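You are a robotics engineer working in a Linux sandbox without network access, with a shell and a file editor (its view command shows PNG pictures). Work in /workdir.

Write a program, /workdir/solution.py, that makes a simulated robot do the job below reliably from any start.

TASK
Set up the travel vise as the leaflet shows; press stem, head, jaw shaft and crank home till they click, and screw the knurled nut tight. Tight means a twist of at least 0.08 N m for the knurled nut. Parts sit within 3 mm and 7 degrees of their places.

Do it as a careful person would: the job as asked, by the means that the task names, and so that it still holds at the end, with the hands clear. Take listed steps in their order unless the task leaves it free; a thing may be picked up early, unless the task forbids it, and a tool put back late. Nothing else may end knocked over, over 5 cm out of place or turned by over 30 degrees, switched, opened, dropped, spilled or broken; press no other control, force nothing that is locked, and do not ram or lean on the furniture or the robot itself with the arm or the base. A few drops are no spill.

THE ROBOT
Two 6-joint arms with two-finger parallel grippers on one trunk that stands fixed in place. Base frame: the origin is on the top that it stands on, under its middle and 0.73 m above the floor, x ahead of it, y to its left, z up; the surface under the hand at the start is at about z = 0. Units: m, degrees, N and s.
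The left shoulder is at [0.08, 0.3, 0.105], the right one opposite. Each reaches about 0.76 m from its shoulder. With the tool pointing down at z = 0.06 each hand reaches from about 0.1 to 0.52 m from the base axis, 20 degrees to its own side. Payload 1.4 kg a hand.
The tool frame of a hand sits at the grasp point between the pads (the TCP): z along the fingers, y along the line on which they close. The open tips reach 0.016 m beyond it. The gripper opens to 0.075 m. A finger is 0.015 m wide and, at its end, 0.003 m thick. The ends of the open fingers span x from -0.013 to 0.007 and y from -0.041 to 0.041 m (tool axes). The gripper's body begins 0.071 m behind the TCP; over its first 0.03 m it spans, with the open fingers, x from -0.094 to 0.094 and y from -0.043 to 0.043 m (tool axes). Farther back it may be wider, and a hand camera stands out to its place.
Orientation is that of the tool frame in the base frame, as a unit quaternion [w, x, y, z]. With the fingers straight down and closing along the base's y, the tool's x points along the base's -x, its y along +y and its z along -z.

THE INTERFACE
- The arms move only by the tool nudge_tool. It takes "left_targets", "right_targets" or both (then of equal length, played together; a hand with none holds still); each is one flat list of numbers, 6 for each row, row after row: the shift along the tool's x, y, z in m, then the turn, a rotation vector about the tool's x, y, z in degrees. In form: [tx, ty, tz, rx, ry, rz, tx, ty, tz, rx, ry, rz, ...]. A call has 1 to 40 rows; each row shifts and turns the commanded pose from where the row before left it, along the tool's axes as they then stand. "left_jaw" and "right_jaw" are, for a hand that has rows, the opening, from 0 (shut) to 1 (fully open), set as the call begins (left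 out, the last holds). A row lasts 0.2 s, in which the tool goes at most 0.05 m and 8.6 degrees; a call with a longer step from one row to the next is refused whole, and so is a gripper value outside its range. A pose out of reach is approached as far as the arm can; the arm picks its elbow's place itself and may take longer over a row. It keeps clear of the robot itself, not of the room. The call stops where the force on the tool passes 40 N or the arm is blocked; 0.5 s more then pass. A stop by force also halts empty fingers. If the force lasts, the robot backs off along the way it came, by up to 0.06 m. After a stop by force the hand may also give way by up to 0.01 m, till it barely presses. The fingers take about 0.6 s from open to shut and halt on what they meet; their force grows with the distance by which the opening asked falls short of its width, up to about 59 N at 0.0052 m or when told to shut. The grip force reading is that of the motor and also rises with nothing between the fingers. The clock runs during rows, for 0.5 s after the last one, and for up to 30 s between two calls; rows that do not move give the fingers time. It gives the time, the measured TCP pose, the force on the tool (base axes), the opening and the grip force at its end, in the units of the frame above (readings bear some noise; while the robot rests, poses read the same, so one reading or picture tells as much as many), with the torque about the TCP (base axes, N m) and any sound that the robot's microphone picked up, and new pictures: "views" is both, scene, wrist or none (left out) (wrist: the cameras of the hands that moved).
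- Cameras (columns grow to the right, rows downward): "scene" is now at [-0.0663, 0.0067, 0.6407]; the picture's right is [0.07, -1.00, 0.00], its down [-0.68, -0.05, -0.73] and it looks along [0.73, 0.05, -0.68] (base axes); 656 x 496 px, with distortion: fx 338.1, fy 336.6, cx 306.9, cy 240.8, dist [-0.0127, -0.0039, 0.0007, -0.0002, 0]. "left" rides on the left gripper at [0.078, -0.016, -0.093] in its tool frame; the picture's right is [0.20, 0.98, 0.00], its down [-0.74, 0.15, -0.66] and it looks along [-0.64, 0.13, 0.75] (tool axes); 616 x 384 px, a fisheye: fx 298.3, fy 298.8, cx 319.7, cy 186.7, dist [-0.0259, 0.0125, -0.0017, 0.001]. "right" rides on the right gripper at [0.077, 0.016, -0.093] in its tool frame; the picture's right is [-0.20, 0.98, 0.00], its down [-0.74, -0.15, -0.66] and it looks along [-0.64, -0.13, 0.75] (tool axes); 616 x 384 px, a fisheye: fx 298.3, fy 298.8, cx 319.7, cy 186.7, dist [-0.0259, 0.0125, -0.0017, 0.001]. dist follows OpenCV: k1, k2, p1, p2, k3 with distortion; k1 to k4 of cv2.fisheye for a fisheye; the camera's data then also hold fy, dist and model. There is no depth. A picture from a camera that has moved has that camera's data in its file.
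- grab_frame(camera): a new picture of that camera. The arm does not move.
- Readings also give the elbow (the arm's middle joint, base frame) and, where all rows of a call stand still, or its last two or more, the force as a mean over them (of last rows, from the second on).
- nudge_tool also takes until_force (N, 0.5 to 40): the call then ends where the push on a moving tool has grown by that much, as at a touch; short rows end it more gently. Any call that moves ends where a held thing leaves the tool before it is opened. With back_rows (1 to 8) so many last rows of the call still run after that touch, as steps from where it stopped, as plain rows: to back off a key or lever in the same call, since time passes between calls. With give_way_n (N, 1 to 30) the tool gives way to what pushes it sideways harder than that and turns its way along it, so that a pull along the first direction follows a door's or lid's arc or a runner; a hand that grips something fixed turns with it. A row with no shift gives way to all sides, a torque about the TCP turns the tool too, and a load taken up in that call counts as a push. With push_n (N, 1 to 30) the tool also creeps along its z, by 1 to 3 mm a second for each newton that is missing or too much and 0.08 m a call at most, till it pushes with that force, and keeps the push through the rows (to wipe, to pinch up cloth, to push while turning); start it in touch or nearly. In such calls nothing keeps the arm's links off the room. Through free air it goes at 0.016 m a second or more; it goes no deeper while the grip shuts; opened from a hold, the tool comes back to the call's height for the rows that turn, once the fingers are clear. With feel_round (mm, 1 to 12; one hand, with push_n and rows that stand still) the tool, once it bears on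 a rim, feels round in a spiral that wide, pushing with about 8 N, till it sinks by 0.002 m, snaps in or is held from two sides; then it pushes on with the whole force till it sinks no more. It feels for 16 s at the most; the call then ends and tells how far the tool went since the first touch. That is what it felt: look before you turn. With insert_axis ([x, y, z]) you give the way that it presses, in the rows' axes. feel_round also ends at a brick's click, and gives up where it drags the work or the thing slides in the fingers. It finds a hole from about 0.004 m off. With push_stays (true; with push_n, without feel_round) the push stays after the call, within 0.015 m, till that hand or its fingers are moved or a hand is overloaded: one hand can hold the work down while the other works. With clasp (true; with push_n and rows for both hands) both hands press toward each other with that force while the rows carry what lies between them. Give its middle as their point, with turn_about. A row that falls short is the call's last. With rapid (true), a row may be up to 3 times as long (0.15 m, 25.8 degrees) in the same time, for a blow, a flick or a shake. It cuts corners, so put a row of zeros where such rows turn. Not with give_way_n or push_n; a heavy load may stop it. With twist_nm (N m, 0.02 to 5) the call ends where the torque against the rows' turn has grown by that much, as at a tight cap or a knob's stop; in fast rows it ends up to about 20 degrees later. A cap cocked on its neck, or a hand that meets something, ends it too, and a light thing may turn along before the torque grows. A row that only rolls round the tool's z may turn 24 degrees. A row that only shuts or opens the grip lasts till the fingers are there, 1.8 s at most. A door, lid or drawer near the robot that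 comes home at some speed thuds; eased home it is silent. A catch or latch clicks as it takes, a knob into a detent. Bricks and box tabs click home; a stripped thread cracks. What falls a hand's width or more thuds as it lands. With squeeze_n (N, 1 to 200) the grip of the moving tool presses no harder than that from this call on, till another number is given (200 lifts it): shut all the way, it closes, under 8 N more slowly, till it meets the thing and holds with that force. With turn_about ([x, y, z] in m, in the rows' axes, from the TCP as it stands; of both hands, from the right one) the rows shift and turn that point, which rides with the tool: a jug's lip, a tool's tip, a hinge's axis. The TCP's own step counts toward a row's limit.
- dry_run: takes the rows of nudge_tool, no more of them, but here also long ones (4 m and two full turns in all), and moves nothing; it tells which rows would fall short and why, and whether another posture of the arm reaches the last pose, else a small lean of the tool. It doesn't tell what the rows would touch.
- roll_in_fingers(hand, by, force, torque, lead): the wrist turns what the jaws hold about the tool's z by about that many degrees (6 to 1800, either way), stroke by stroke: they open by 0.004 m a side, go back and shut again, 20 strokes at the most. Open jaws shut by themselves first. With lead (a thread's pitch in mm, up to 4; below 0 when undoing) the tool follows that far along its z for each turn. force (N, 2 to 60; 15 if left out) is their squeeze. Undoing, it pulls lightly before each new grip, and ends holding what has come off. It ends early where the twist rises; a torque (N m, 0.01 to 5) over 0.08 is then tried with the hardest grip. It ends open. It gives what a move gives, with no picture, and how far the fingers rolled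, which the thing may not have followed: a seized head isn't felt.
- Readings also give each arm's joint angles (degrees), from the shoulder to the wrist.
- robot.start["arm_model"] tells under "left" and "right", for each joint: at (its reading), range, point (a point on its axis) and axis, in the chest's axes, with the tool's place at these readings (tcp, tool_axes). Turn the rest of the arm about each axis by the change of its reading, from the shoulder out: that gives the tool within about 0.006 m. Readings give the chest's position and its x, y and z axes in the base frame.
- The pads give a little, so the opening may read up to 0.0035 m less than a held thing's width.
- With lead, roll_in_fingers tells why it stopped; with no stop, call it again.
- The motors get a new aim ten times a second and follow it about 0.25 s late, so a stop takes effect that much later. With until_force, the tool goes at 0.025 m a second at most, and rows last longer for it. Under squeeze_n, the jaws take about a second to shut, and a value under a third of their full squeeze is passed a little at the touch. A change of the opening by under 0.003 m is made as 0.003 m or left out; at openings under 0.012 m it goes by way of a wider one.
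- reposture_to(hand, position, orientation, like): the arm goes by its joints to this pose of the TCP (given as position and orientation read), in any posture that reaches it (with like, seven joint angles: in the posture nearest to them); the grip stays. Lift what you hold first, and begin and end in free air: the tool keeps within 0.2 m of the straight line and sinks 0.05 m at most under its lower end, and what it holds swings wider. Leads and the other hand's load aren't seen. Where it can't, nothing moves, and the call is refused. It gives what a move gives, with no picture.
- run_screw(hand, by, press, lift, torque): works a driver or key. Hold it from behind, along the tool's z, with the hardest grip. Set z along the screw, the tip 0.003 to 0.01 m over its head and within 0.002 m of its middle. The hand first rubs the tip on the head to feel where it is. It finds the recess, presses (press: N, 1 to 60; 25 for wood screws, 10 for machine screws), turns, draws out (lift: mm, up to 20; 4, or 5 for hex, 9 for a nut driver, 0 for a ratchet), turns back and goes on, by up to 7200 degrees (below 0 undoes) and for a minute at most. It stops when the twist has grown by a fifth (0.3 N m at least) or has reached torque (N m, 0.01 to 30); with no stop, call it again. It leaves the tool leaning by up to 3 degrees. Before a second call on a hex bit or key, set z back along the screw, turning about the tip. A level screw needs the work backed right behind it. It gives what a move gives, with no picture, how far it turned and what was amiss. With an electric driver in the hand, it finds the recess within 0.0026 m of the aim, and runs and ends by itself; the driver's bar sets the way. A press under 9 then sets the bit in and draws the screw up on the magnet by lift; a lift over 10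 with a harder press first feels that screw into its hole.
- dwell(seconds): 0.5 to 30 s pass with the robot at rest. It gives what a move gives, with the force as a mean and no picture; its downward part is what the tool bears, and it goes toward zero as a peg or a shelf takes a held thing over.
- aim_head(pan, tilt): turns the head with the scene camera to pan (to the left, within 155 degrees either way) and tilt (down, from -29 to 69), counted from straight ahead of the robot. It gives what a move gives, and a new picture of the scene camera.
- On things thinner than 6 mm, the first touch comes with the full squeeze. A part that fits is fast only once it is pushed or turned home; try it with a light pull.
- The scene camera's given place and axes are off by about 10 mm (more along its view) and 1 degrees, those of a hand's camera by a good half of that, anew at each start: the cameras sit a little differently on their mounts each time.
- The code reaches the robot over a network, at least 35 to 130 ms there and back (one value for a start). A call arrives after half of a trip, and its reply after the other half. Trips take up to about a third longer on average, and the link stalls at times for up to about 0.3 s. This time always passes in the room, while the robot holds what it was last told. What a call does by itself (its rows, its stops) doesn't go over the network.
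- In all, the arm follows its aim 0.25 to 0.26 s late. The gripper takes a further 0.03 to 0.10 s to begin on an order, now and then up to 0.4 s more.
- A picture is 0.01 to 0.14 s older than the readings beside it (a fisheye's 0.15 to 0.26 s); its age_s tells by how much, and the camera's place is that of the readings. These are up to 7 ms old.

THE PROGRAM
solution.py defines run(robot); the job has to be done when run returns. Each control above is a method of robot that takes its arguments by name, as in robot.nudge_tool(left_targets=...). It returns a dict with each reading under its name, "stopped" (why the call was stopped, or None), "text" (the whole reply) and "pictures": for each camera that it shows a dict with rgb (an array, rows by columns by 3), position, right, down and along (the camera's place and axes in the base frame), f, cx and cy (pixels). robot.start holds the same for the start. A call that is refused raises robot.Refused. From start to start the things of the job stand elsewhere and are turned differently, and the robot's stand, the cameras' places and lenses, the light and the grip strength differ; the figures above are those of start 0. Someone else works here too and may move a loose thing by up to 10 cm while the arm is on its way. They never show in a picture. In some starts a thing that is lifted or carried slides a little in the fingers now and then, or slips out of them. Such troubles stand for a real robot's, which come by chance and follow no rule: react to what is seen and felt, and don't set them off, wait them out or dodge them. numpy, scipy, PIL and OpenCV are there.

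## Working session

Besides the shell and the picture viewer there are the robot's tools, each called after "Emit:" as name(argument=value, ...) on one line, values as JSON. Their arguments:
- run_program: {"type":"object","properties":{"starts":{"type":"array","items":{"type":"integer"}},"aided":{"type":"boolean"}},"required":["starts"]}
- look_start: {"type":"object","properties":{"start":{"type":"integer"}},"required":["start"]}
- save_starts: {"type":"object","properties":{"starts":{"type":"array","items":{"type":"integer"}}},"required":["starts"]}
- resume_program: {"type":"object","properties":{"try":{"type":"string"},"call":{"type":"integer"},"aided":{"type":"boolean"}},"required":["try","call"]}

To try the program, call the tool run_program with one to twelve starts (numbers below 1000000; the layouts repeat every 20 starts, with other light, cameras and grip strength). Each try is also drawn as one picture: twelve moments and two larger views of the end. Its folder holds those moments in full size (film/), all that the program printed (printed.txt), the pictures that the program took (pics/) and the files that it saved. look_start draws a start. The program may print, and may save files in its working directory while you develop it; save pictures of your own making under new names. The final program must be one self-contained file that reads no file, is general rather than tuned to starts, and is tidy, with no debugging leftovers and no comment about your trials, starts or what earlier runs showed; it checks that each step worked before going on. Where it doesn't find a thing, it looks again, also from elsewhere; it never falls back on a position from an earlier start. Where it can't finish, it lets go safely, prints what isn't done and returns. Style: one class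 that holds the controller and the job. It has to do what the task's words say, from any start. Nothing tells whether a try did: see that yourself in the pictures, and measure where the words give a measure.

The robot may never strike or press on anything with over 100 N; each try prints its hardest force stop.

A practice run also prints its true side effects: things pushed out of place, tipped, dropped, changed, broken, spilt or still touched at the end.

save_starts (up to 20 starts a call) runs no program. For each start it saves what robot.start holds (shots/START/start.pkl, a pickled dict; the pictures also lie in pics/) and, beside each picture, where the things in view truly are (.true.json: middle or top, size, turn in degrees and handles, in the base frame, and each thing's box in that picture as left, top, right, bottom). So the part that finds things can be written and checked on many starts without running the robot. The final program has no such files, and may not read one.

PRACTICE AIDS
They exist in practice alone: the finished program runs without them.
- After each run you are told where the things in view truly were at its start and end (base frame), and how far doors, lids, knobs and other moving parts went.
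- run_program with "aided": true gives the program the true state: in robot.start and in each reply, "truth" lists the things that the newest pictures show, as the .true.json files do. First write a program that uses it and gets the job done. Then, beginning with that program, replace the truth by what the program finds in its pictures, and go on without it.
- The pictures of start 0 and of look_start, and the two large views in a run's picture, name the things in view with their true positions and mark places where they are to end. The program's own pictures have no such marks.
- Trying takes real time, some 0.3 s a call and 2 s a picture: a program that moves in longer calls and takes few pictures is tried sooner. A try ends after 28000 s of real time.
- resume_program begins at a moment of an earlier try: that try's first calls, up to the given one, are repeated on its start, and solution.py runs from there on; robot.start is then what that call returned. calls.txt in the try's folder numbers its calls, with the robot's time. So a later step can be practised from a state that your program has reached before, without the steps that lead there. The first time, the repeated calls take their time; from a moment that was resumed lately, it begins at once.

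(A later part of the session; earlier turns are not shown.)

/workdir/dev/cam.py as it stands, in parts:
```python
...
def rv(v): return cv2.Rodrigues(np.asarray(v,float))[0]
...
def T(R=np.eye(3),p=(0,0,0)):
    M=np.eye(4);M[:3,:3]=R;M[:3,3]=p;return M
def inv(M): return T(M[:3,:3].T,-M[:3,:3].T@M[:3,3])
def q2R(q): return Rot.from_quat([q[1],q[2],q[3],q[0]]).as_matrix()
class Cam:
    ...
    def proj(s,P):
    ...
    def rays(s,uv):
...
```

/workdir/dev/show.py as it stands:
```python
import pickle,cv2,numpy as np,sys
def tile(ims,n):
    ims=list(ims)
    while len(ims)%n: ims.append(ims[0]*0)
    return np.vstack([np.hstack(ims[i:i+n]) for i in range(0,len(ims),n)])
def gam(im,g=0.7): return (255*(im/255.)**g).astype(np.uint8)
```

View /workdir/v/a.png

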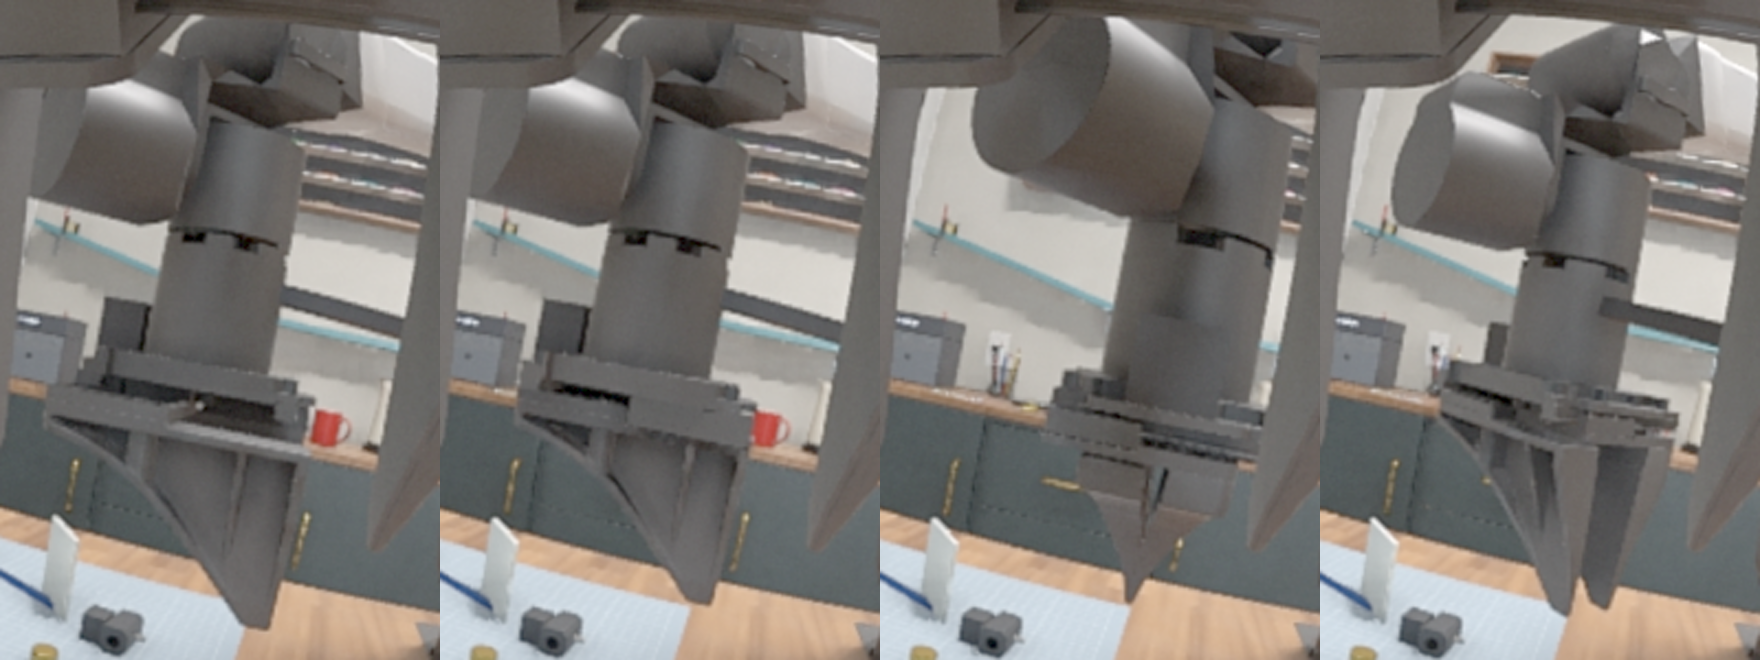

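```bash
cd /workdir; cat > dev/t6.py <<'EOF'
import sys,pickle; sys.path.insert(0,'/workdir/dev')
from cam import *
from show import *
from scipy.optimize import least_squares
np.set_printoptions(precision=1,suppress=True,linewidth=170)
Vx=dict(Atip=[7,0,16],Atipo=[7,2.4,16],Akink=[7.8,6.5,-10],Aolow=[9.5,24,-54],Aohigh=[7.6,24.5,-61],Ainner=[7.8,5,-61],Apad=[9,2,-54],
 Atipfar=[-4,0,16],Afk=[-7,0,13.5],Afar=[-45,0,-40],
 Btip=[7,0,16],Btipo=[7,2.4,16],Bkink=[7.8,6,-9],Bolow=[9,22,-50],Btopout=[6,23.3,-61],Bpad=[9.8,1,-54],Btipfar=[-4,0,16],Bfk=[-7,0,13.5],Bfar=[-45,0,-40])
E=[('Atipo','Akink'),('Akink','Aolow'),('Aolow','Aohigh'),('Afk','Afar'),('Atip','Apad'),('Aohigh','Ainner'),('Btipo','Bkink'),('Bkink','Bolow'),('Bolow','Btopout'),('Bfk','Bfar'),('Btip','Bpad'),('Btip','Btipfar'),('Atip','Atipfar'),('Atip','Atipo'),('Btip','Btipo'),('Btipfar','Bfk'),('Atipfar','Afk')]
N=list(Vx); V=[]; cams=[]
for f in('006_start0','005_start7','005_start8','005_start15'):
    d=pickle.load(open('/workdir/runs/%s/log.pkl'%f,'rb'))
    for h in('left','right'):
        L=[l for l in d['log'] if l.get('name')=='jaw' and l['h']==h][:3]
        for l in L:
            r=l['rep'];c=Cam(r['pictures'][h]); V.append((c,inv(T(q2R(r[h+'_orientation']),r[h+'_position']))@c.T,r[h+'_gripper_width'],h,len(cams)))
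        cams.append(f+h)
nc=len(cams)
def verts(x,v):
    c,M,w,h,k=v; m=x[6*k:6*k+6]; M=inv(M@T(rv(np.radians(m[:3])),m[3:]/1000))
    P=x[6*nc:].reshape(-1,3)/1000+[0,w/2,0]; P=P*np.array([[1,(1 if n[0]=='A' else -1)*(1 if h=='right' else -1),1] for n in N])
    return dict(zip(N,P@M[:3,:3].T+M[:3,3]))
def detect(x,v,L):
    c=v[0];P=verts(x,v); g=cv2.GaussianBlur(np.sqrt(c.rgb.astype(np.float32)),(0,0),.7); out=[]
    for a,b in E:
        n=max(2,int(np.linalg.norm(c.proj(P[a])-c.proj(P[b]))/4)); t=(np.arange(n)+.5)/n*.9+.05
        X=P[a]+t[:,None]*(P[b]-P[a]); uv=c.proj(X); tg=c.proj(X+1e-3*(P[b]-P[a]))-uv; tg/=np.linalg.norm(tg,axis=1)[:,None]; nr=tg[:,::-1]*[1,-1]
        s=np.arange(-L,L+.1,.25); G=(uv[:,None]+s[None,:,None]*nr[:,None]).astype(np.float32)
        pr=cv2.remap(g,G[...,0],G[...,1],cv2.INTER_CUBIC); m=np.linalg.norm(pr[:,4:]-pr[:,:-4],axis=2); k=m.argmax(1); ok=(k>0)&(k<m.shape[1]-1)&(m.max(1)>.45)
        out.append(c.rays(uv+s[k+2][:,None]*nr)[ok])
    return out
x=np.r_[np.zeros(6*nc),np.ravel([Vx[n] for n in N])].astype(float); x00=x.copy()
# coarse mounts
for k in range(nc):
    best=None
    for dz in range(-18,19,3):
      for dx in(-4,-2,0,2,4):
        for dy in(-4,-2,0,2,4):
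          y=x.copy();y[6*k+3:6*k+6]=dx,dy,dz; v=V[3*k]; P=verts(y,v); c=v[0]
          if not hasattr(c,'g'):
              g=cv2.GaussianBlur(np.sqrt(c.rgb.astype(np.float32)),(0,0),3); c.g=np.sqrt((cv2.Sobel(g,-1,1,0)**2+cv2.Sobel(g,-1,0,1)**2).sum(2))
          uv=np.vstack([c.proj(P[a]+np.linspace(0,1,15)[:,None]*(P[b]-P[a])) for a,b in E[:4]+E[6:10]]).astype(np.float32)
          s=np.sqrt(cv2.remap(c.g,uv[None,:,0],uv[None,:,1],1)).mean()
          if best is None or s>best[0]: best=(s,y)
    x=best[1]
for L,ws in((8,3),(5,1),(3,.1),(2,.1),(2,.1)):
    Dt=[detect(x,v,L) for v in V]
    def res(x):
        o=[]
        for v,dt in zip(V,Dt):
            P=verts(x,v)
            for (a,b),r in zip(E,dt):
                n=np.cross(P[a],P[b]); o.append(r@n/np.linalg.norm(n)*300)
        P=dict(zip(N,x[6*nc:].reshape(-1,3)))
        o.append(np.array([P[n][1] for n in N if n[1:] in('tip','tipfar','fk','far')]+[P['Atip'][2]-16,P['Btip'][2]-16,P['Atip'][0]+P['Btip'][0]-14])*10)
        return np.r_[np.concatenate(o),x[:6*nc]/np.tile([.5,.5,.5,3,3,8],nc),(x-x00)[6*nc:]*ws*3]
    r=least_squares(res,x,loss='soft_l1',f_scale=.4,max_nfev=8); x=r.x; print(L,np.median(np.abs(r.fun)))
print(x[:6*nc].reshape(-1,6)); print(x[:6*nc].reshape(-1,6).mean(0))
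for k,n in enumerate(N): print(n,x[6*nc+3*k:6*nc+3*k+3],end='; ')
ims=[]
for v in (V[3],V[5],V[6],V[20]):
    c=v[0];P=verts(x,v); im=cv2.resize(gam(c.rgb[...,::-1]),None,fx=2,fy=2,interpolation=cv2.INTER_CUBIC)
    for a,b in E:
        for p in c.proj(P[a]+np.linspace(0,1,14)[:,None]*(P[b]-P[a])): cv2.circle(im,tuple((p*2+1).astype(int)),1,(0,255,0),-1)
    ims.append(im[::-1,::-1][60:560,200:1100])
cv2.imwrite('/workdir/v/a.png',tile(ims,2))
EOF
time python3 dev/t6.py
```

```text
8 0.41370022093037584
5 0.28115418850339824
3 0.2514962426691592
2 0.23321152491938726
2 0.24194808796544723
[[ -0.1   0.7  -0.   -3.8   0.8  10.9]
 [ -0.6   0.6  -0.3   4.6   1.3 -10.9]
 [  0.3  -0.1   0.6  -0.7  -2.    2.2]
 [ -0.1   0.6  -0.5  -2.7  -0.5   1.7]
 [  0.1   0.5   0.3  -2.9  -4.5   6. ]
 [ -0.1  -0.5  -0.6   0.4  -0.4   5.1]
 [  0.1   0.5   0.5  -3.4   2.2   9.9]
 [ -1.4  -1.2  -0.8   8.1   1.8  10.7]]
[-0.2  0.1 -0.1 -0.1 -0.2  4.5]
Atip [ 7.1 -0.4 16. ]; Atipo [ 7.3  2.6 18.1]; Akink [  7.7   7.6 -10.8]; Aolow [  7.5  25.3 -52.7]; Aohigh [  7.7  25.2 -60.5]; Ainner [  8.    5.  -60.5]; Apad [ 10.2   2.6 -53.9]; Atipfar [-3.2  0.  15.1]; Afk [-13.2   0.    5.6]; Afar [-23.5   0.7  -5.7]; Btip [ 6.9 -0.2 16. ]; Btipo [ 7.4  2.8 17.6]; Bkink [ 7.2  7.7 -9.9]; Bolow [  7.1  23.1 -47.6]; Btopout [  5.9  24.3 -60.9]; Bpad [  7.4   3.3 -54. ]; Btipfar [-2.9  0.  16.3]; Bfk [-13.7   0.    5.5]; Bfar [-41.5   1.7 -25.3]; 
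real	0m27.646s
user	0m33.351s
sys	0m0.120s
```

View /workdir/v/a.png

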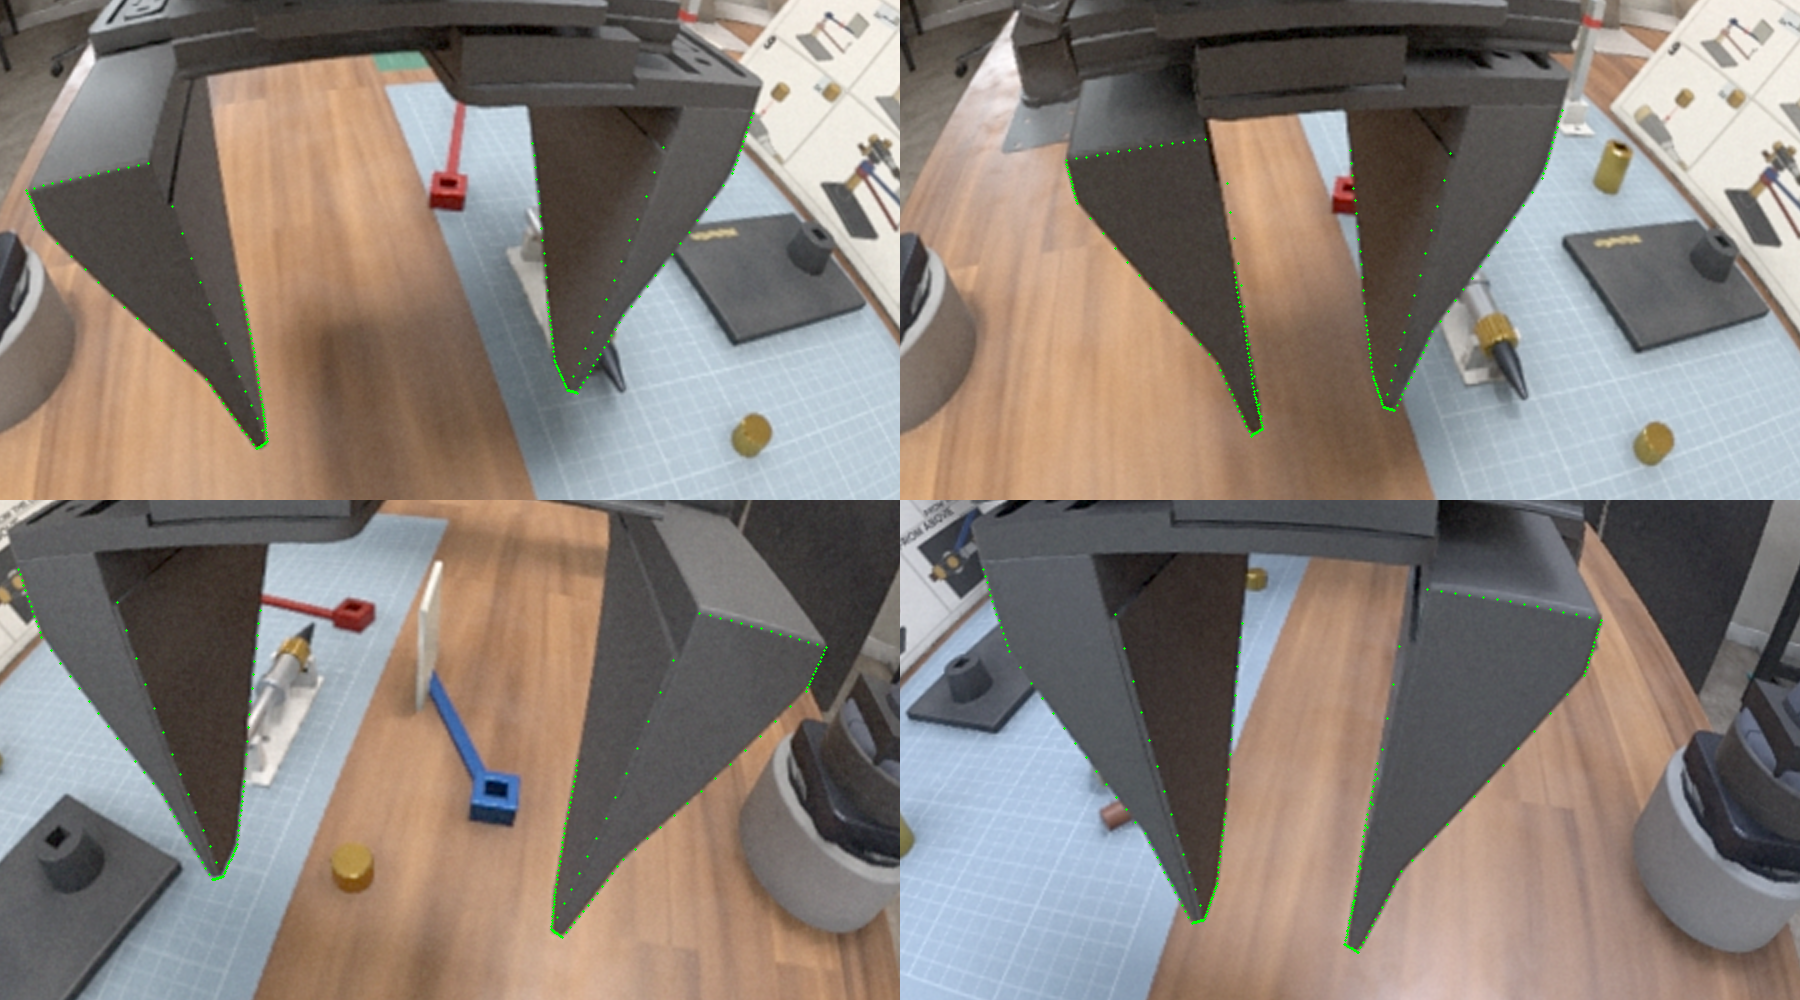

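```bash
cd /workdir; python3 - <<'EOF'
s=open('dev/t6.py').read()
s=s.replace("Bfar=[-45,0,-40])","Bfar=[-45,2,-30],Bp0=[7,-35,-63.5],Bp1=[7,23,-63.5],Atopfar=[-30,24.5,-61])").replace("Afar=[-45,0,-40]","Afar=[-45,2,-30]").replace("Afk=[-7,0,13.5]","Afk=[-8,0,12]").replace("Bfk=[-7,0,13.5]","Bfk=[-8,0,12]")
s=s.replace("('Atipfar','Afk')]","('Atipfar','Afk'),('Bp0','Bp1'),('Aohigh','Atopfar')]")
s=s.replace("""o.append(np.array([P[n][1] for n in N if n[1:] in('tip','tipfar','fk','far')]+[P['Atip'][2]-16,P['Btip'][2]-16,P['Atip'][0]+P['Btip'][0]-14])*10)""",
"""al=(P['Apad'][1]-P['Atip'][1])/(P['Atip'][2]-P['Apad'][2])
        o.append(np.array([P[n][1]-P['Atip'][1]-al*(16-P[n][2]) for n in N if n[1:] in('tipfar','fk','far')]+[P[n][2]-16 for n in N if n[1:4]=='tip']+[P['Atip'][0]-7,P['Atipo'][0]-7,P['Atip'][1],P['Afar'][2]+30,P['Apad'][2]+54,P['Bp0'][1]+33,P['Bp1'][1]-21,P['Atopfar'][0]+25,P['Ainner'][1]-6,P['Atopfar'][2]-P['Aohigh'][2]]+list(np.ravel([P['A'+n]-P['B'+n] for n in('tip','tipo','tipfar','fk','far','pad','kink')])))*20)""")
s=s.replace("((8,3),(5,1),(3,.1),(2,.1),(2,.1))","((8,3),(8,1),(5,1),(5,.3),(3,.1),(2,.1),(2,.1))").replace("for v in (V[3],V[5],V[6],V[20])","for v in (V[21],V[23])")
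open('dev/t6.py','w').write(s)
EOF
time python3 dev/t6.py
```

```text
8 0.6099186974948911
8 0.3657735727514449
5 0.3112139579265469
5 0.27750159826802445
3 0.2763214469770578
2 0.25689070852874335
2 0.2525498510155841
[[-0.1  0.8 -0.3 -4.1  1.3 10.3]
 [-1.3  1.4  0.3  3.3 -0.8 -7.4]
 [ 0.3  0.1  0.2 -1.2 -1.6  2. ]
 [-0.   0.4 -0.3 -2.4  0.1  1.2]
 [ 0.1  0.6  0.  -3.4 -4.   5.5]
 [-0.1 -0.5 -0.4  0.5  0.2  4.6]
 [ 0.   0.5  0.3 -3.5  2.5  9.6]
 [-1.8 -1.2 -0.5  8.1  1.2 11.3]]
[-0.4  0.3 -0.1 -0.3 -0.1  4.6]
Atip [ 7.  -0.3 16. ]; Atipo [ 7.5  2.8 16. ]; Akink [  7.2   7.7 -10.8]; Aolow [  6.8  25.5 -53.2]; Aohigh [  7.5  25.1 -61.3]; Ainner [  8.1   6.  -61.3]; Apad [  8.5   2.9 -54. ]; Atipfar [-3.1  0.2 16. ]; Afk [-8.5 -0.1 11.2]; Afar [-44.8   1.9 -30. ]; Btip [ 7.  -0.3 16. ]; Btipo [ 7.5  2.8 16. ]; Bkink [  7.2   7.7 -10.8]; Bolow [  8.1  22.2 -48.2]; Btopout [  6.1  24.2 -61. ]; Bpad [  8.1   2.8 -54. ]; Btipfar [-3.1  0.2 16. ]; Bfk [-8.5 -0.1 11.2]; Bfar [-44.8   1.9 -30. ]; Bp0 [  6.4 -33.  -62.7]; Bp1 [  6.4  21.  -62.6]; Atopfar [-25.   25.  -61.3]; 
real	0m43.492s
user	0m50.058s
sys	0m0.147s
```

View /workdir/v/a.png

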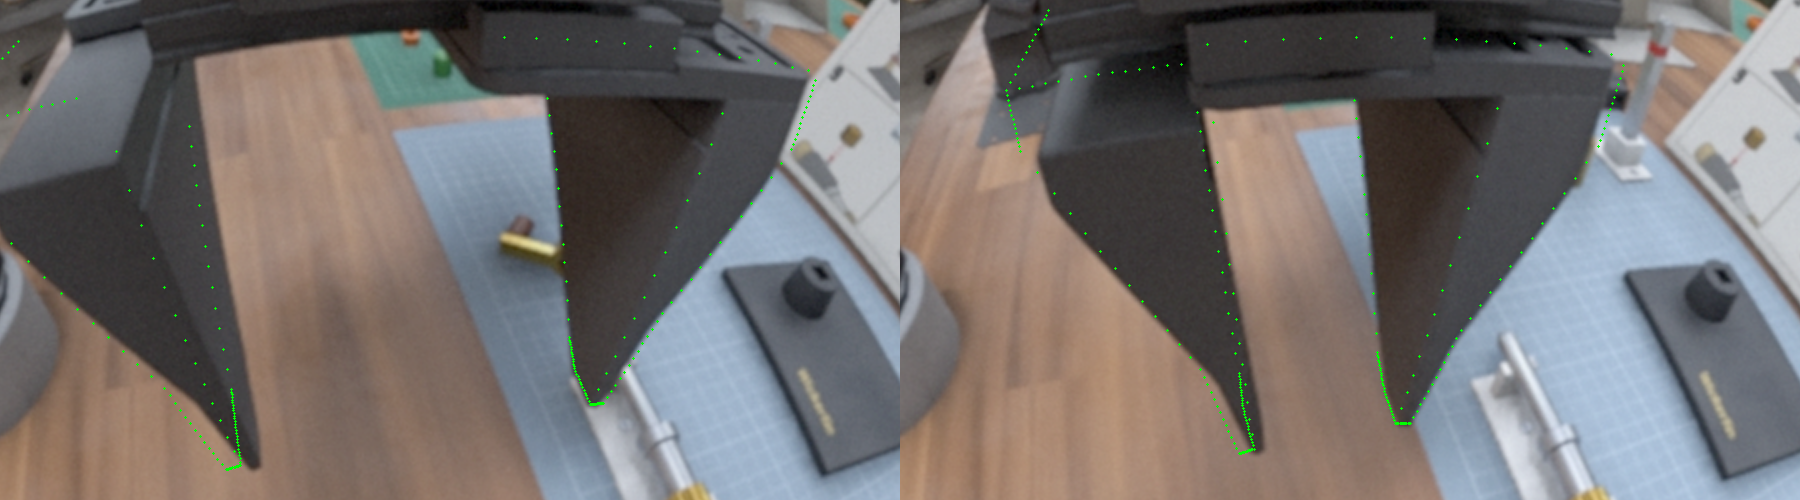

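```bash
mkdir -p /workdir/src; cd /workdir; cat > src/a_geom.py <<'EOF'
"""Sets up the travel vise as its leaflet shows.

Every part has a model of convex solids. The models are fitted to the edges and colours of the pictures, and
one Kalman filter holds the parts' poses together with the errors of the joints and of the cameras' mounts.
Grips and paths are planned against the same models. Lengths are in metres; the models are given in mm.
"""
import itertools
from types import SimpleNamespace as Record

import cv2
import numpy as np
from scipy.spatial import ConvexHull
from scipy.spatial.transform import Rotation

MM = 0.001
DEG = np.pi / 180
X, Y, Z = np.eye(3)


# ---------------------------------------------------------------- poses

def unit(v):
    return v / (np.linalg.norm(v, axis=-1, keepdims=True) + 1e-12)


def pose(rotation=np.eye(3), position=(0, 0, 0)):
    m = np.eye(4)
    m[:3, :3], m[:3, 3] = rotation, position
    return m


def shift(vector):
    return pose(position=vector)


def turn(axis, degrees):
    return pose(cv2.Rodrigues(np.asarray(axis, float) * degrees * DEG)[0])


def inverse(m):
    return pose(m[:3, :3].T, -m[:3, :3].T @ m[:3, 3])


def carry(m, points):
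    return points @ m[:3, :3].T + m[:3, 3]


def from_twist(twist):
    """The pose of a twist: a rotation vector, then a shift."""
    return pose(cv2.Rodrigues(np.array(twist[:3], float))[0], twist[3:])


def to_twist(m):
    return np.r_[Rotation.from_matrix(m[:3, :3]).as_rotvec(), m[:3, 3]]


def skew(v):
    return np.array([[0, -v[2], v[1]], [v[2], 0, -v[0]], [-v[1], v[0], 0.0]])


def adjoint(m):
    """Takes a small twist from the frame m into the frame in which m is given."""
    a = np.zeros((6, 6))
    a[:3, :3] = a[3:, 3:] = m[:3, :3]
    a[3:, :3] = skew(m[:3, 3]) @ m[:3, :3]
    return a


def spread(degrees, millimetres):
    """The covariance of a twist."""
    return np.diag(np.r_[np.ones(3) * degrees * DEG, np.ones(3) * millimetres * MM] ** 2)


def gap(a, b):
    """How far two poses are apart, in metres and degrees."""
    twist = to_twist(inverse(a) @ b)
    return np.linalg.norm(twist[3:]), np.linalg.norm(twist[:3]) / DEG


def heading(m):
    return np.arctan2(m[1, 0], m[0, 0]) / DEG


# ---------------------------------------------------------------- models

COLOURS = DARK, BRASS, RED, BLUE, STEEL, WHITE, BROWN = range(7)


def solid(points, colour):
    """The convex hull of points (mm), with its faces and edges."""
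    points = np.asarray(points, float) * MM
    hull = ConvexHull(points)
    normals = hull.equations[:, :3]
    edges = []
    for i, corners in enumerate(hull.simplices):
        for k, j in enumerate(hull.neighbors[i]):
            if j > i and normals[i] @ normals[j] < 0.9995:
                edges.append((*points[np.delete(corners, k)], normals[i], normals[j]))
    _, first = np.unique(np.round(hull.equations, 5) + 0.0, axis=0, return_index=True)
    corners = points[hull.vertices]
    middle = (corners.min(0) + corners.max(0)) / 2
    return Record(planes=hull.equations[first], corners=corners, edges=edges, colour=colour, middle=middle,
                  radius=np.linalg.norm(corners - middle, axis=1).max(),
                  triangles=points[hull.simplices], normals=normals)


def box(xs, ys, zs, colour):
    return solid(list(itertools.product(xs, ys, zs)), colour)


def ring(axis, at, radius, centre=(0, 0, 0), sides=28):
    """The corners (mm) of a circle about a coordinate axis; of a square, if it has four sides."""
    angles = (np.arange(sides) + 0.5) * 2 * np.pi / sides
    radius = radius * (np.sqrt(2) if sides == 4 else 1.003)
    flat = np.c_[np.full(sides, at), radius * np.cos(angles), radius * np.sin(angles)]
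    return np.roll(flat, int(np.argmax(axis)), axis=1) + centre


def turned(axis, profile, colour, centre=(0, 0, 0), sides=28):
    """A solid of revolution from (place along the axis, radius) pairs."""
    return solid(np.vstack([ring(axis, at, radius, centre, sides) for at, radius in profile]), colour)


def model(solids, holes=()):
    """Points along the edges and on the faces of a thing. A hole is its rim, its outward normal and its colour."""
    rows = []

    def add_edge(a, b, left, right, colour, kind):
        length = np.linalg.norm(b - a)
        count = int(np.ceil(length / np.clip(length / 14, 1.3 * MM, 6 * MM)))
        for t in (np.arange(count) + 0.5) / count:
            rows.append(np.r_[a + t * (b - a), (b - a) / length, left, right, length / count, colour, kind])

    for s in solids:
        for a, b, left, right in s.edges:
            add_edge(a, b, left, right, s.colour, left @ right < 0.8)
    for rim, normal, colour in holes:
        for a, b in zip(rim * MM, np.roll(rim, 1, axis=0) * MM):
            add_edge(a, b, normal, normal, colour, 2)
    edges = np.array(rows)
    edges = edges[depth_in(solids, edges[:, :3]) < 0.1 * MM]
    triangles = np.vstack([s.triangles for s in solids])
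    area = np.linalg.norm(np.cross(triangles[:, 1] - triangles[:, 0], triangles[:, 2] - triangles[:, 0]), axis=1)
    random = np.random.default_rng(0)
    chosen = np.searchsorted(np.cumsum(area), (np.arange(500) + 0.5) / 500 * area.sum())
    spots = np.einsum('nk,nkd->nd', random.dirichlet([1.5] * 3, len(chosen)), triangles[chosen])
    normals = np.vstack([s.normals for s in solids])[chosen]
    colours = np.concatenate([np.full(len(s.triangles), s.colour) for s in solids])[chosen]
    bare = depth_in(solids, spots + 0.3 * MM * normals) < 0
    for rim, normal, _ in holes:
        bare &= np.linalg.norm(spots - rim.mean(0) * MM, axis=1) > np.linalg.norm(rim[0] - rim.mean(0)) * MM
    corners = np.vstack([s.corners for s in solids])
    middle = (corners.min(0) + corners.max(0)) / 2
    return Record(solids=solids, points=edges[:, :3], tangents=edges[:, 3:6], left=edges[:, 6:9],
                  right=edges[:, 9:12], lengths=edges[:, 12], colours=edges[:, 13].astype(int),
                  kinds=edges[:, 14].astype(int), spots=spots[bare], spot_normals=normals[bare],
                  spot_colours=colours[bare], corners=corners, middle=middle,
                  radius=np.linalg.norm(corners - middle, axis=1).max())


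def depth_in(solids, points):
    """How deep points lie in the solids; negative outside."""
    return np.max([-(points @ s.planes[:, :3].T + s.planes[:, 3]).max(-1) for s in solids], axis=0)


def blocked(solids, eye, points, grow=-0.15 * MM):
    """Which of the lines from the eye to the points pass through a solid."""
    hit = np.zeros(len(points), bool)
    rays = points - eye
    lengths = np.linalg.norm(rays, axis=1)
    for s in solids:
        along = np.clip(rays @ (s.middle - eye) / lengths ** 2, 0, 1)
        near = np.nonzero(~hit & (np.linalg.norm(eye + along[:, None] * rays - s.middle, axis=1)
                                  < s.radius + abs(grow)))[0]
        if len(near):
            rate = rays[near] @ s.planes[:, :3].T + 1e-12
            t = (grow - s.planes[:, :3] @ eye - s.planes[:, 3]) / rate
            enter, leave = np.where(rate < 0, t, 0).max(1), np.where(rate > 0, t, 1).min(1)
            hit[near] = np.maximum(enter, 0) < np.minimum(leave, 1)
    return hit


EOF
cat > src/b_models.py <<'EOF'
def collar(colour):
    return turned(Z, [(0, 10), (14, 10)], colour, sides=4)


def bar(start, end, width, zs, colour):
    """A level bar between two points (x, y)."""
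    start, end = np.array(start, float), np.array(end, float)
    side = unit(end - start)[::-1] * [1, -1] * width / 2
    return solid([(*(p + k * side), z) for p in (start, end) for k in (1, -1) for z in zs], colour)


def square_hole(at, normal, colour):
    return ring(Z, at, 5.4, sides=4), normal, colour


MODELS = {
    'pedestal': model([box((-22, 108), (-45, 45), (0, 8), DARK), turned(Z, [(8, 16), (32, 13)], DARK)],
                      [square_hole(32, Z, DARK)]),
    'stem': model([turned(Z, [(0, 3.8), (2, 5), (88, 5)], STEEL, sides=4),
                   turned(Z, [(88, 5), (94, 5)], RED, sides=4),
                   turned(Z, [(94, 5), (110, 5), (112, 3.8)], STEEL, sides=4)]),
    'sleeve': model([turned(Z, [(0, 11), (36, 11)], BRASS)], [square_hole(36, Z, BRASS), square_hole(0, -Z, BRASS)]),
    'rest': model([collar(RED), box((10, 138), (-4, 4), (0, 6), RED)],
                  [square_hole(14, Z, RED), square_hole(0, -Z, RED)]),
    'screen': model([collar(BLUE), bar((8, 4), (95, 46), 8, (0, 6), BLUE), box((73, 123), (46, 49), (0, 66), WHITE)],
                    [square_hole(14, Z, BLUE), square_hole(0, -Z, BLUE)]),
    'head': model([solid([(x, a * y, b * z) for x in (-17, 17) for y, z in ((11, 7), (7, 11))
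                          for a in (1, -1) for b in (1, -1)], DARK),
                   box((-10, 10), (-10, 10), (-27, -11), DARK), turned(X, [(-21, 10), (-17, 10)], BRASS),
                   turned(Z, [(11, 2.5), (19, 2.5)], STEEL, sides=14)],
                  [(ring(X, 17, 5.3), X, DARK), (ring(X, -21, 5.3), -X, BRASS), square_hole(-27, -Z, DARK)]),
    'shaft': model([turned(X, [(-48, 4), (-46.5, 5), (0, 5)], STEEL), turned(X, [(0, 8), (8, 8)], STEEL),
                    turned(X, [(8, 6.5), (30, 6.5)], STEEL), turned(X, [(30, 9), (44, 9)], BRASS),
                    turned(X, [(44, 5.5), (54, 5.5), (73, 1.5)], DARK)]),
    'crank': model([turned(X, [(-14, 10), (0, 10)], BRASS), box((-6, 0), (-5, 5), (-38, -8), BRASS),
                    turned(X, [(-24, 6), (-6, 6)], BROWN, centre=(0, 0, -32))], [(ring(X, 0, 5.3), X, BRASS)]),
    'nut': model([turned(Z, [(0, 9), (14, 9)], BRASS)], [(ring(Z, 0, 3), -Z, BRASS)]),
    'holder': model([box((-13, 13), (-21, 21), (0, 4), WHITE), box((-9, 9), (-9, 9), (4, 18), WHITE)]),
    'cradle': model([box((-42, 42), (-12, 12), (0, 3), WHITE)]),
}


def finger(side):
    """The finger on one side of the tool's y axis, with its pad at y = 0."""
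    def section(z, far, inner, outer):
        return [(x, side * y, z) for x in (7.3, far) for y in (inner, outer)]
    knuckle = section(-10.8, -28, 0.9, 7.7)
    return [solid(section(16, -3, -0.2, 2.8) + section(11.2, -8.5, 0, 3.6) + knuckle, DARK),
            solid(knuckle + section(-52, -64, 2.7, 24.6) + section(-61.2, -72, 3.1, 25), DARK)]


EOF
cat > src/c_vision.py <<'EOF'
# ---------------------------------------------------------------- pictures

ORIENTATIONS = 8
BLURS = (1.0, 2.2, 4.5, 9.0)


def view_of(picture):
    """A picture with its lens, the camera's pose as it is read, and its edges."""
    rgb = picture['rgb'].astype(np.float32)
    axes = Rotation.from_matrix(np.array([picture['right'], picture['down'], picture['along']]).T).as_matrix()
    plain = cv2.morphologyEx(cv2.GaussianBlur(rgb, (0, 0), 0.7), cv2.MORPH_OPEN, np.ones((3, 3), np.uint8))
    return Record(rgb=rgb, read=pose(axes, picture['position']), focal=np.array([picture['f'], picture['fy']]),
                  centre=np.array([picture['cx'], picture['cy']]), dist=np.array(picture['dist']),
                  fisheye=picture['model'] == 'fisheye', size=np.array(rgb.shape[1::-1]), maps={},
                  slopes=[cv2.Sobel(plain, -1, dx, 1 - dx, scale=0.125) for dx in (1, 0)],
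                  light=cv2.GaussianBlur(plain.mean(2), (0, 0), 2) + 40, white=np.ones(3))


def project(view, points):
    """The pixels of points in the camera's frame."""
    k = view.dist
    radial = np.hypot(points[..., 0], points[..., 1]) + 1e-12
    if view.fisheye:
        angle = np.arctan2(radial, points[..., 2])
        flat = points[..., :2] * (angle * np.polyval([k[3], k[2], k[1], k[0], 1], angle ** 2) / radial)[..., None]
    else:
        flat = points[..., :2] / np.maximum(points[..., 2:], radial[..., None] / 2)
        square = (flat ** 2).sum(-1, keepdims=True)
        lean = k[3:1:-1]
        flat = flat * (np.polyval([k[4], k[1], k[0], 1], square) + 2 * (flat @ lean)[..., None]) + square * lean
    return flat * view.focal + view.centre


def rays_of(view, pixels):
    """The directions, in the camera's frame, in which pixels look."""
    def direction(flat):
        radial = np.linalg.norm(flat, axis=-1, keepdims=True) + 1e-9
        angle = radial if view.fisheye else np.arctan(radial)
        return np.concatenate([flat / radial * np.sin(angle), np.cos(angle)], axis=-1)
    flat = (pixels - view.centre) / view.focal
    for _ in range(4):
        flat = flat + (pixels - project(view, direction(flat))) / view.focal
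    return direction(flat)


def in_picture(view, points):
    pixels = project(view, points)
    return ((pixels > 4) & (pixels < view.size - 5)).all(-1) & (unit(points)[..., 2] > 0.55)


def sample(image, pixels):
    grid = pixels.astype(np.float32).reshape(len(pixels), -1, 2)
    values = cv2.remap(image, grid, None, cv2.INTER_LINEAR, borderMode=cv2.BORDER_REPLICATE)
    return values.reshape(pixels.shape[:-1] + image.shape[2:])


def ramp(values, zero, one):
    return np.clip((values - zero) / (one - zero), 0, 1)


def colour_maps(view):
    """For each colour of the models, how well each pixel fits it."""
    smooth = np.log((cv2.GaussianBlur(view.rgb, (0, 0), 0.8) + 6) / view.white.astype(np.float32))
    red, blue = smooth[..., 0] - smooth[..., 1], smooth[..., 2] - smooth[..., 1]
    level = smooth.mean(2)
    level = level - np.median(level[::4, ::4])
    grey = ramp(np.hypot(red, blue), 0.38, 0.22)
    return np.array([grey * ramp(level, -0.1, -0.4),
                     ramp(-blue - red, 0.15, 0.35) * ramp(red, -0.1, 0) * ramp(blue, -0.25, -0.45),
                     ramp(red, 0.6, 0.85) * ramp(blue, -0.5, -0.3),
                     ramp(blue - red, 0.65, 0.95) * ramp(blue, 0.2, 0.35),
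                     grey * ramp(level, -0.7, -0.3),
                     grey * ramp(level, -0.2, 0.1),
                     ramp(red, 0.2, 0.35) * ramp(red, 0.9, 0.7)])


def edge_evidence(across, along, light):
    """How much the slopes across and along a line speak for an edge there, from 0 to 1."""
    strength = np.maximum(across - along, 0) / light ** 2
    return strength / (strength + 0.04 ** 2)


def maps_of(view, level):
    """Edge evidence by orientation, and the colour maps, both widened for a search at this level."""
    if level not in view.maps:
        if level == 0:
            gx, gy = view.slopes
            xx, xy, yy = ((a * b).sum(2) for a, b in ((gx, gx), (gx, gy), (gy, gy)))
            edges = []
            for angle in np.arange(ORIENTATIONS) * np.pi / ORIENTATIONS:
                c, s = np.float32(np.cos(angle)), np.float32(np.sin(angle))
                across = c * c * xx + 2 * c * s * xy + s * s * yy
                edges.append(edge_evidence(across, 2 * (xx + yy - across), view.light))
            view.maps[0] = np.concatenate([edges, colour_maps(view)]).astype(np.float32)
        else:
            size = 2 * int(BLURS[level] * 0.5) + 1
            view.maps[level] = np.array([
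                cv2.GaussianBlur(cv2.dilate(m, np.ones((size, size), np.uint8)) if i < ORIENTATIONS else m,
                                 (0, 0), BLURS[level] * 0.5) for i, m in enumerate(maps_of(view, 0))])
    return view.maps[level]


def pixel_motion(view, place, points):
    """The pixels of a thing's points, and how they move with a twist of the thing."""
    seen = carry(place, points)
    pixels = project(view, seen)
    by_shift = np.stack([(project(view, seen + 1e-5 * place[:3, i]) - pixels) / 1e-5 for i in range(3)], -1)
    return pixels, np.concatenate([np.cross(points[:, None], by_shift), by_shift], -1)


def outline(view, shape, place, others=()):
    """The edges and face spots of a thing that the camera sees. Others are (solids, place, margin) that hide it."""
    eye = inverse(place)[:3, 3]

    def visible(points):
        seen = carry(place, points)
        clear = in_picture(view, seen) & ~blocked(shape.solids, eye, points)
        for solids, where, margin in others:
            back = inverse(where)
            clear[clear] = ~blocked(solids, back[:3, 3], carry(back, seen[clear]), margin)
        return clear

    toward = unit(eye - shape.points)
    left, right = (toward * shape.left).sum(1), (toward * shape.right).sum(1)
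    rim = left * right <= 0
    index = np.nonzero(rim | ((shape.kinds > 0) & (np.minimum(left, right) > 0.15)))[0]
    index = index[visible(shape.points[index])]
    points = shape.points[index]
    pixels, motion = pixel_motion(view, place, points)
    tangents = np.einsum('nij,nj->ni', motion[:, :, 3:], shape.tangents[index])
    lengths = np.linalg.norm(tangents, axis=1) * shape.lengths[index]
    normals = unit(tangents[:, ::-1] * [1, -1])
    outward = unit(np.cross(toward[index], shape.tangents[index]))
    outward *= np.sign((outward * (shape.left + shape.right)[index]).sum(1, keepdims=True) + 1e-9)
    normals *= np.sign(np.einsum('ni,nij,nj->n', normals, motion[:, :, 3:], outward))[:, None]
    beside = points + outward * np.linalg.norm(eye - points, axis=1, keepdims=True) * 2 / view.focal[0]
    outer = rim[index] & ~blocked(shape.solids, eye, eye + 3 * (beside - eye), 0)
    facing = (unit(eye - shape.spots) * shape.spot_normals).sum(1)
    spots = np.nonzero(facing > 0.2)[0]
    spots = spots[visible(shape.spots[spots])]
    return Record(points=points, pixels=pixels, motion=motion, normals=normals, lengths=lengths, outer=outer,
                  weights=lengths * np.where(outer | (shape.kinds[index] == 2), 1, 0.35), index=index,
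                  colours=shape.colours[index], spots=shape.spots[spots], spot_colours=shape.spot_colours[spots],
                  spot_weights=facing[spots])


def probes(view, seen, place, count):
    """Where to read the maps to score a fit: pixels, their motion, the maps' numbers and weights."""
    def spaced(weights, number):
        return np.searchsorted(np.cumsum(weights), (np.arange(number) + 0.5) / number * weights.sum())
    e = spaced(seen.weights, count)
    angle = np.arctan2(seen.normals[e, 1], seen.normals[e, 0])
    groups = [(seen.pixels[e], seen.motion[e], np.rint(angle / np.pi * ORIENTATIONS).astype(int) % ORIENTATIONS, 0.6)]
    if len(seen.spots):
        s = spaced(seen.spot_weights, count // 2)
        groups.append((*pixel_motion(view, place, seen.spots[s]), ORIENTATIONS + seen.spot_colours[s], 0.4))
    distinct = seen.lengths * (seen.outer & (seen.colours < STEEL))
    if distinct.any():
        o = spaced(distinct, count // 2)
        groups.append((seen.pixels[o] + 3.5 * seen.normals[o], seen.motion[o], ORIENTATIONS + seen.colours[o], -0.2))
    pixels, motion, layers = (np.concatenate([g[i] for g in groups]) for i in range(3))
    return pixels, motion, layers, np.concatenate([np.full(len(g[0]), g[3] / len(g[0])) for g in groups])


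def scores(view, level, probe, twists):
    pixels, motion, layers, weights = probe
    moved = (twists @ motion.reshape(-1, 6).T).astype(np.float32) + (pixels.ravel() + 0.5).astype(np.float32)
    u, v = (np.clip(moved[:, i::2].astype(np.int32), 0, view.size[i] - 1) for i in range(2))
    return maps_of(view, level).ravel()[(layers * view.size[1] + v) * view.size[0] + u] @ weights


def search(view, shape, place, covariance, others=(), particles=1200):
    """The best scoring twist within the covariance, by a swarm that narrows from coarse to fine."""
    seen = outline(view, shape, place, others)
    if seen.lengths.sum() < 15:
        return np.zeros(6), -1.0
    probe = probes(view, seen, place, 100)
    random = np.random.default_rng(0)
    root = np.linalg.cholesky(covariance)
    effect = probe[1].reshape(-1, 6) @ root
    gains, axes = np.linalg.eigh(effect.T @ effect / len(effect))
    first = min(np.searchsorted(BLURS, np.sqrt(gains[-1]) / 3), len(BLURS) - 1)
    swarm = random.normal(size=(2 * particles, 6)) * 1.2
    swarm[0] = 0
    for level in [first] + [k for k in range(first, -1, -1) for _ in range(2)]:
        value = scores(view, level, probe, swarm @ root.T) - 0.004 * (swarm ** 2).sum(1)
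        best = swarm[np.argsort(-value)[:particles // 20]]
        steps = random.normal(size=(particles, 6)) / np.sqrt(3 + np.abs(gains) / (0.6 * BLURS[level]) ** 2) @ axes.T
        swarm = np.vstack([best, best[random.integers(len(best), size=particles)] + steps])
    return root @ best[0], value.max()


def refine(view, shape, prior, covariance, twist, others=()):
    """Fits the edges to a fraction of a pixel. Gives the pose, its information matrix and its score."""
    stiffness = np.zeros((7, 7))
    stiffness[:6, :6], stiffness[6, 6] = np.linalg.inv(covariance), 1 / 0.3 ** 2
    place, swell = prior @ from_twist(twist), 0.0
    for reach in (3.5, 2.5, 2.0, 1.5):
        seen = outline(view, shape, place, others)
        if seen.lengths.sum() < 15:
            return None
        offsets = np.arange(-reach - 0.5, reach + 0.6, 0.5)
        line = seen.pixels[:, None] + offsets[:, None] * seen.normals[:, None]
        gx, gy = (sample(g, line) for g in view.slopes)
        across = ((gx * seen.normals[:, :1, None] + gy * seen.normals[:, 1:, None]) ** 2).sum(2)
        along = (gx ** 2 + gy ** 2).sum(2) - across
        slope = np.sqrt(across)
        peaks = (slope[:, 1:-1] >= slope[:, :-2]) & (slope[:, 1:-1] > slope[:, 2:])
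        peak = 1 + np.argmax(peaks * slope[:, 1:-1] * np.exp(-(offsets[1:-1] / reach) ** 2), axis=1)
        n = np.arange(len(peak))
        before, top, after = (slope[n, peak + i] for i in (-1, 0, 1))
        found = offsets[peak] + np.clip(0.25 * (after - before) / np.maximum(2 * top - before - after, 1e-6), -0.5, 0.5)
        trust = peaks.any(1) * edge_evidence(across[n, peak], 2 * along[n, peak], sample(view.light, seen.pixels))
        rows = np.c_[np.einsum('ni,nij->nj', seen.normals, seen.motion), seen.outer]
        weights = trust * seen.weights / max(6, seen.weights.sum() / 50) / 0.35 ** 2
        state = np.r_[to_twist(inverse(prior) @ place), 0]
        step = np.r_[np.zeros(6), swell]
        for _ in range(4):
            robust = weights / (1 + ((found - rows @ step) / (0.35 * reach)) ** 2) ** 2
            information = rows.T @ (rows * robust[:, None])
            step = np.linalg.solve(information + stiffness, rows.T @ (robust * found) - stiffness @ state)
        pull = rows.T @ (robust * (found - rows @ step))
        place, swell = place @ from_twist(step[:6]), step[6]
    share = information[:6, 6] / (information[6, 6] + stiffness[6, 6])
    misses = found - rows @ step
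    matched = trust * np.exp(-(misses / 1.2) ** 2)
    colour = scores(view, 0, probes(view, seen, place, 160), step[None, :6])[0]
    return Record(place=place, information=information[:6, :6] - np.outer(share, information[6, :6]), pull=pull[:6],
                  edges=matched @ seen.weights / seen.weights.sum(), score=colour, length=seen.weights.sum(),
                  seen=seen, misses=misses, trust=trust)


EOF
cat > dev/env.py <<'EOF'
import sys,pickle,json,time,glob; sys.path.insert(0,'/workdir/dev')
from show import tile,gam
for f in sorted(glob.glob('/workdir/src/[a-y]_*.py')): exec(compile(open(f).read(),f,'exec'))
np.set_printoptions(precision=2,suppress=True,linewidth=170)
def overlay(view,items,zoom=4,pad=12,size=None,g=.75,others=()):
    S=[outline(view,s,p,others) for s,p in items]; px=np.vstack([s.pixels for s in S])
    if len(px)==0: return np.zeros((size[1],size[0],3),np.uint8) if size else None
    lo=px.min(0)-pad;hi=px.max(0)+pad
    if size: zoom=min(size[0]/(hi-lo)[0],size[1]/(hi-lo)[1],8); wh=np.array(size)
    else: wh=((hi-lo)*zoom).astype(int)
    c=(lo+hi)/2; sg=-1 if view.fisheye else 1
    A=np.c_[np.eye(2)*zoom*sg,wh/2-c*zoom*sg]
    im=cv2.warpAffine(gam(view.rgb[...,::-1],g),A,tuple(int(x) for x in wh),flags=cv2.INTER_CUBIC)
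    for s in S:
        for p,o in zip(s.pixels,s.outer): cv2.circle(im,tuple(np.rint((A@np.r_[p,1])*16).astype(int)),14,(0,255,0) if o else (255,0,255),-1,cv2.LINE_AA,4)
    return im
TRUE={'pedestal':'vise pedestal','stem':'square stem','sleeve':'brass sleeve','rest':'bobbin rest','screen':'sight screen','head':'vise head','shaft':'jaw shaft','crank':'rotary crank','nut':'knurled nut'}
def true_pose(n,t):
    R=turn(Z,t['yaw'])
    if n=='head': R=R@turn(Z,180)@turn(X,-90)
    if n=='shaft': R=R@turn(Z,180)
    if n=='crank': R=R@turn(Z,90)@turn(X,90)@turn(X,7.1)
    return shift(t['centre'])@R@shift(-MODELS[n].middle)
EOF
cat > dev/t7.py <<'EOF'
from env import *
d=pickle.load(open('/workdir/runs/004_start0/log.pkl','rb'))
G={i:M for i,M,_ in pickle.load(open('/workdir/v/grid004.pkl','rb'))}
Tr={t['name']:t for t in d['start']['truth']}
Tr['sight screen'].update(centre=[0.413, -0.296, 0.033],yaw=159)
sel={'pedestal':[97,99,98,87],'head':[73,74,75,76,77],'sleeve':[114,116,104,103],'rest':[108,109,110,112],'screen':[91,92,94,95],'shaft':[85,86,87,89],'crank':[102,103,105,106],'nut':[79,81,83,76],'stem':[120,121,122,105]}
ims=[]
for n in sys.argv[2:]:
  for i in sel[n][:4]:
    l=d['log'][i];v=view_of(l['rep']['pictures'][l['h']]); W=true_pose(n,Tr[TRUE[n]])
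    P=inverse(G[i])@W; A=adjoint(inverse(pose(W[:3,:3]))); C=A@spread([.1,.1,3] if n!='crank' else [2,2,3],[5,5,.2])@A.T
    t=time.time(); tw,s=search(v,MODELS[n],P,C); t1=time.time(); f=refine(v,MODELS[n],P,C,tw)
    if f is None: continue
    print(n,i,'%.2f %.2f %.2f len %d'%(s,f.score,f.edges,f.length),(G[i]@f.place-W)[:3,3]*1000,'t %.2f %.2f'%(t1-t,time.time()-t1))
    ims.append(overlay(v,[(MODELS[n],f.place)],size=(int(sys.argv[1]),int(sys.argv[1])*3//4)))
cv2.imwrite('/workdir/v/a.png',tile(ims,1800//int(sys.argv[1])))
EOF
cd dev; python3 t7.py 450 pedestal head sleeve crank
```

```text
pedestal 97 0.47 0.49 0.68 len 717 [-4.96 -3.11  0.02] t 0.09 0.01
pedestal 99 0.64 0.67 0.68 len 790 [-4.96  7.47  0.03] t 0.04 0.01
pedestal 98 0.73 0.76 0.72 len 693 [ 6.38  7.14 -0.06] t 0.07 0.01
pedestal 87 0.67 0.67 0.59 len 471 [8.18 7.73 0.02] t 0.05 0.01
head 73 0.53 0.51 0.45 len 484 [-4.2  -2.67  0.02] t 0.07 0.01
head 74 0.69 0.68 0.43 len 538 [ 5.51 -2.59  0.01] t 0.06 0.01
head 75 0.61 0.57 0.48 len 414 [ 5.33 -3.02  0.08] t 0.06 0.01
head 76 0.61 0.60 0.43 len 544 [ 5.16  4.44 -0.02] t 0.06 0.01
sleeve 114 0.65 0.67 0.48 len 295 [ 5.69  7.64 -0.06] t 0.06 0.01
sleeve 116 0.81 0.84 0.69 len 343 [-4.6   7.68 -0.28] t 0.06 0.01
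sleeve 104 0.79 0.83 0.67 len 249 [-4.   16.72 -0.14] t 0.05 0.01
sleeve 103 0.80 0.84 0.77 len 212 [-4.3  16.8  -0.09] t 0.05 0.01
crank 102 0.40 0.42 0.25 len 374 [5.79 7.45 0.01] t 0.07 0.01
crank 103 0.44 0.50 0.42 len 362 [-5.02 16.67 -0.02] t 0.07 0.01
crank 105 0.42 0.39 0.25 len 446 [-14.79   6.28  -0.05] t 0.07 0.01
crank 106 0.46 0.43 0.35 len 383 [-4.95 -2.62  0.01] t 0.07 0.01
```

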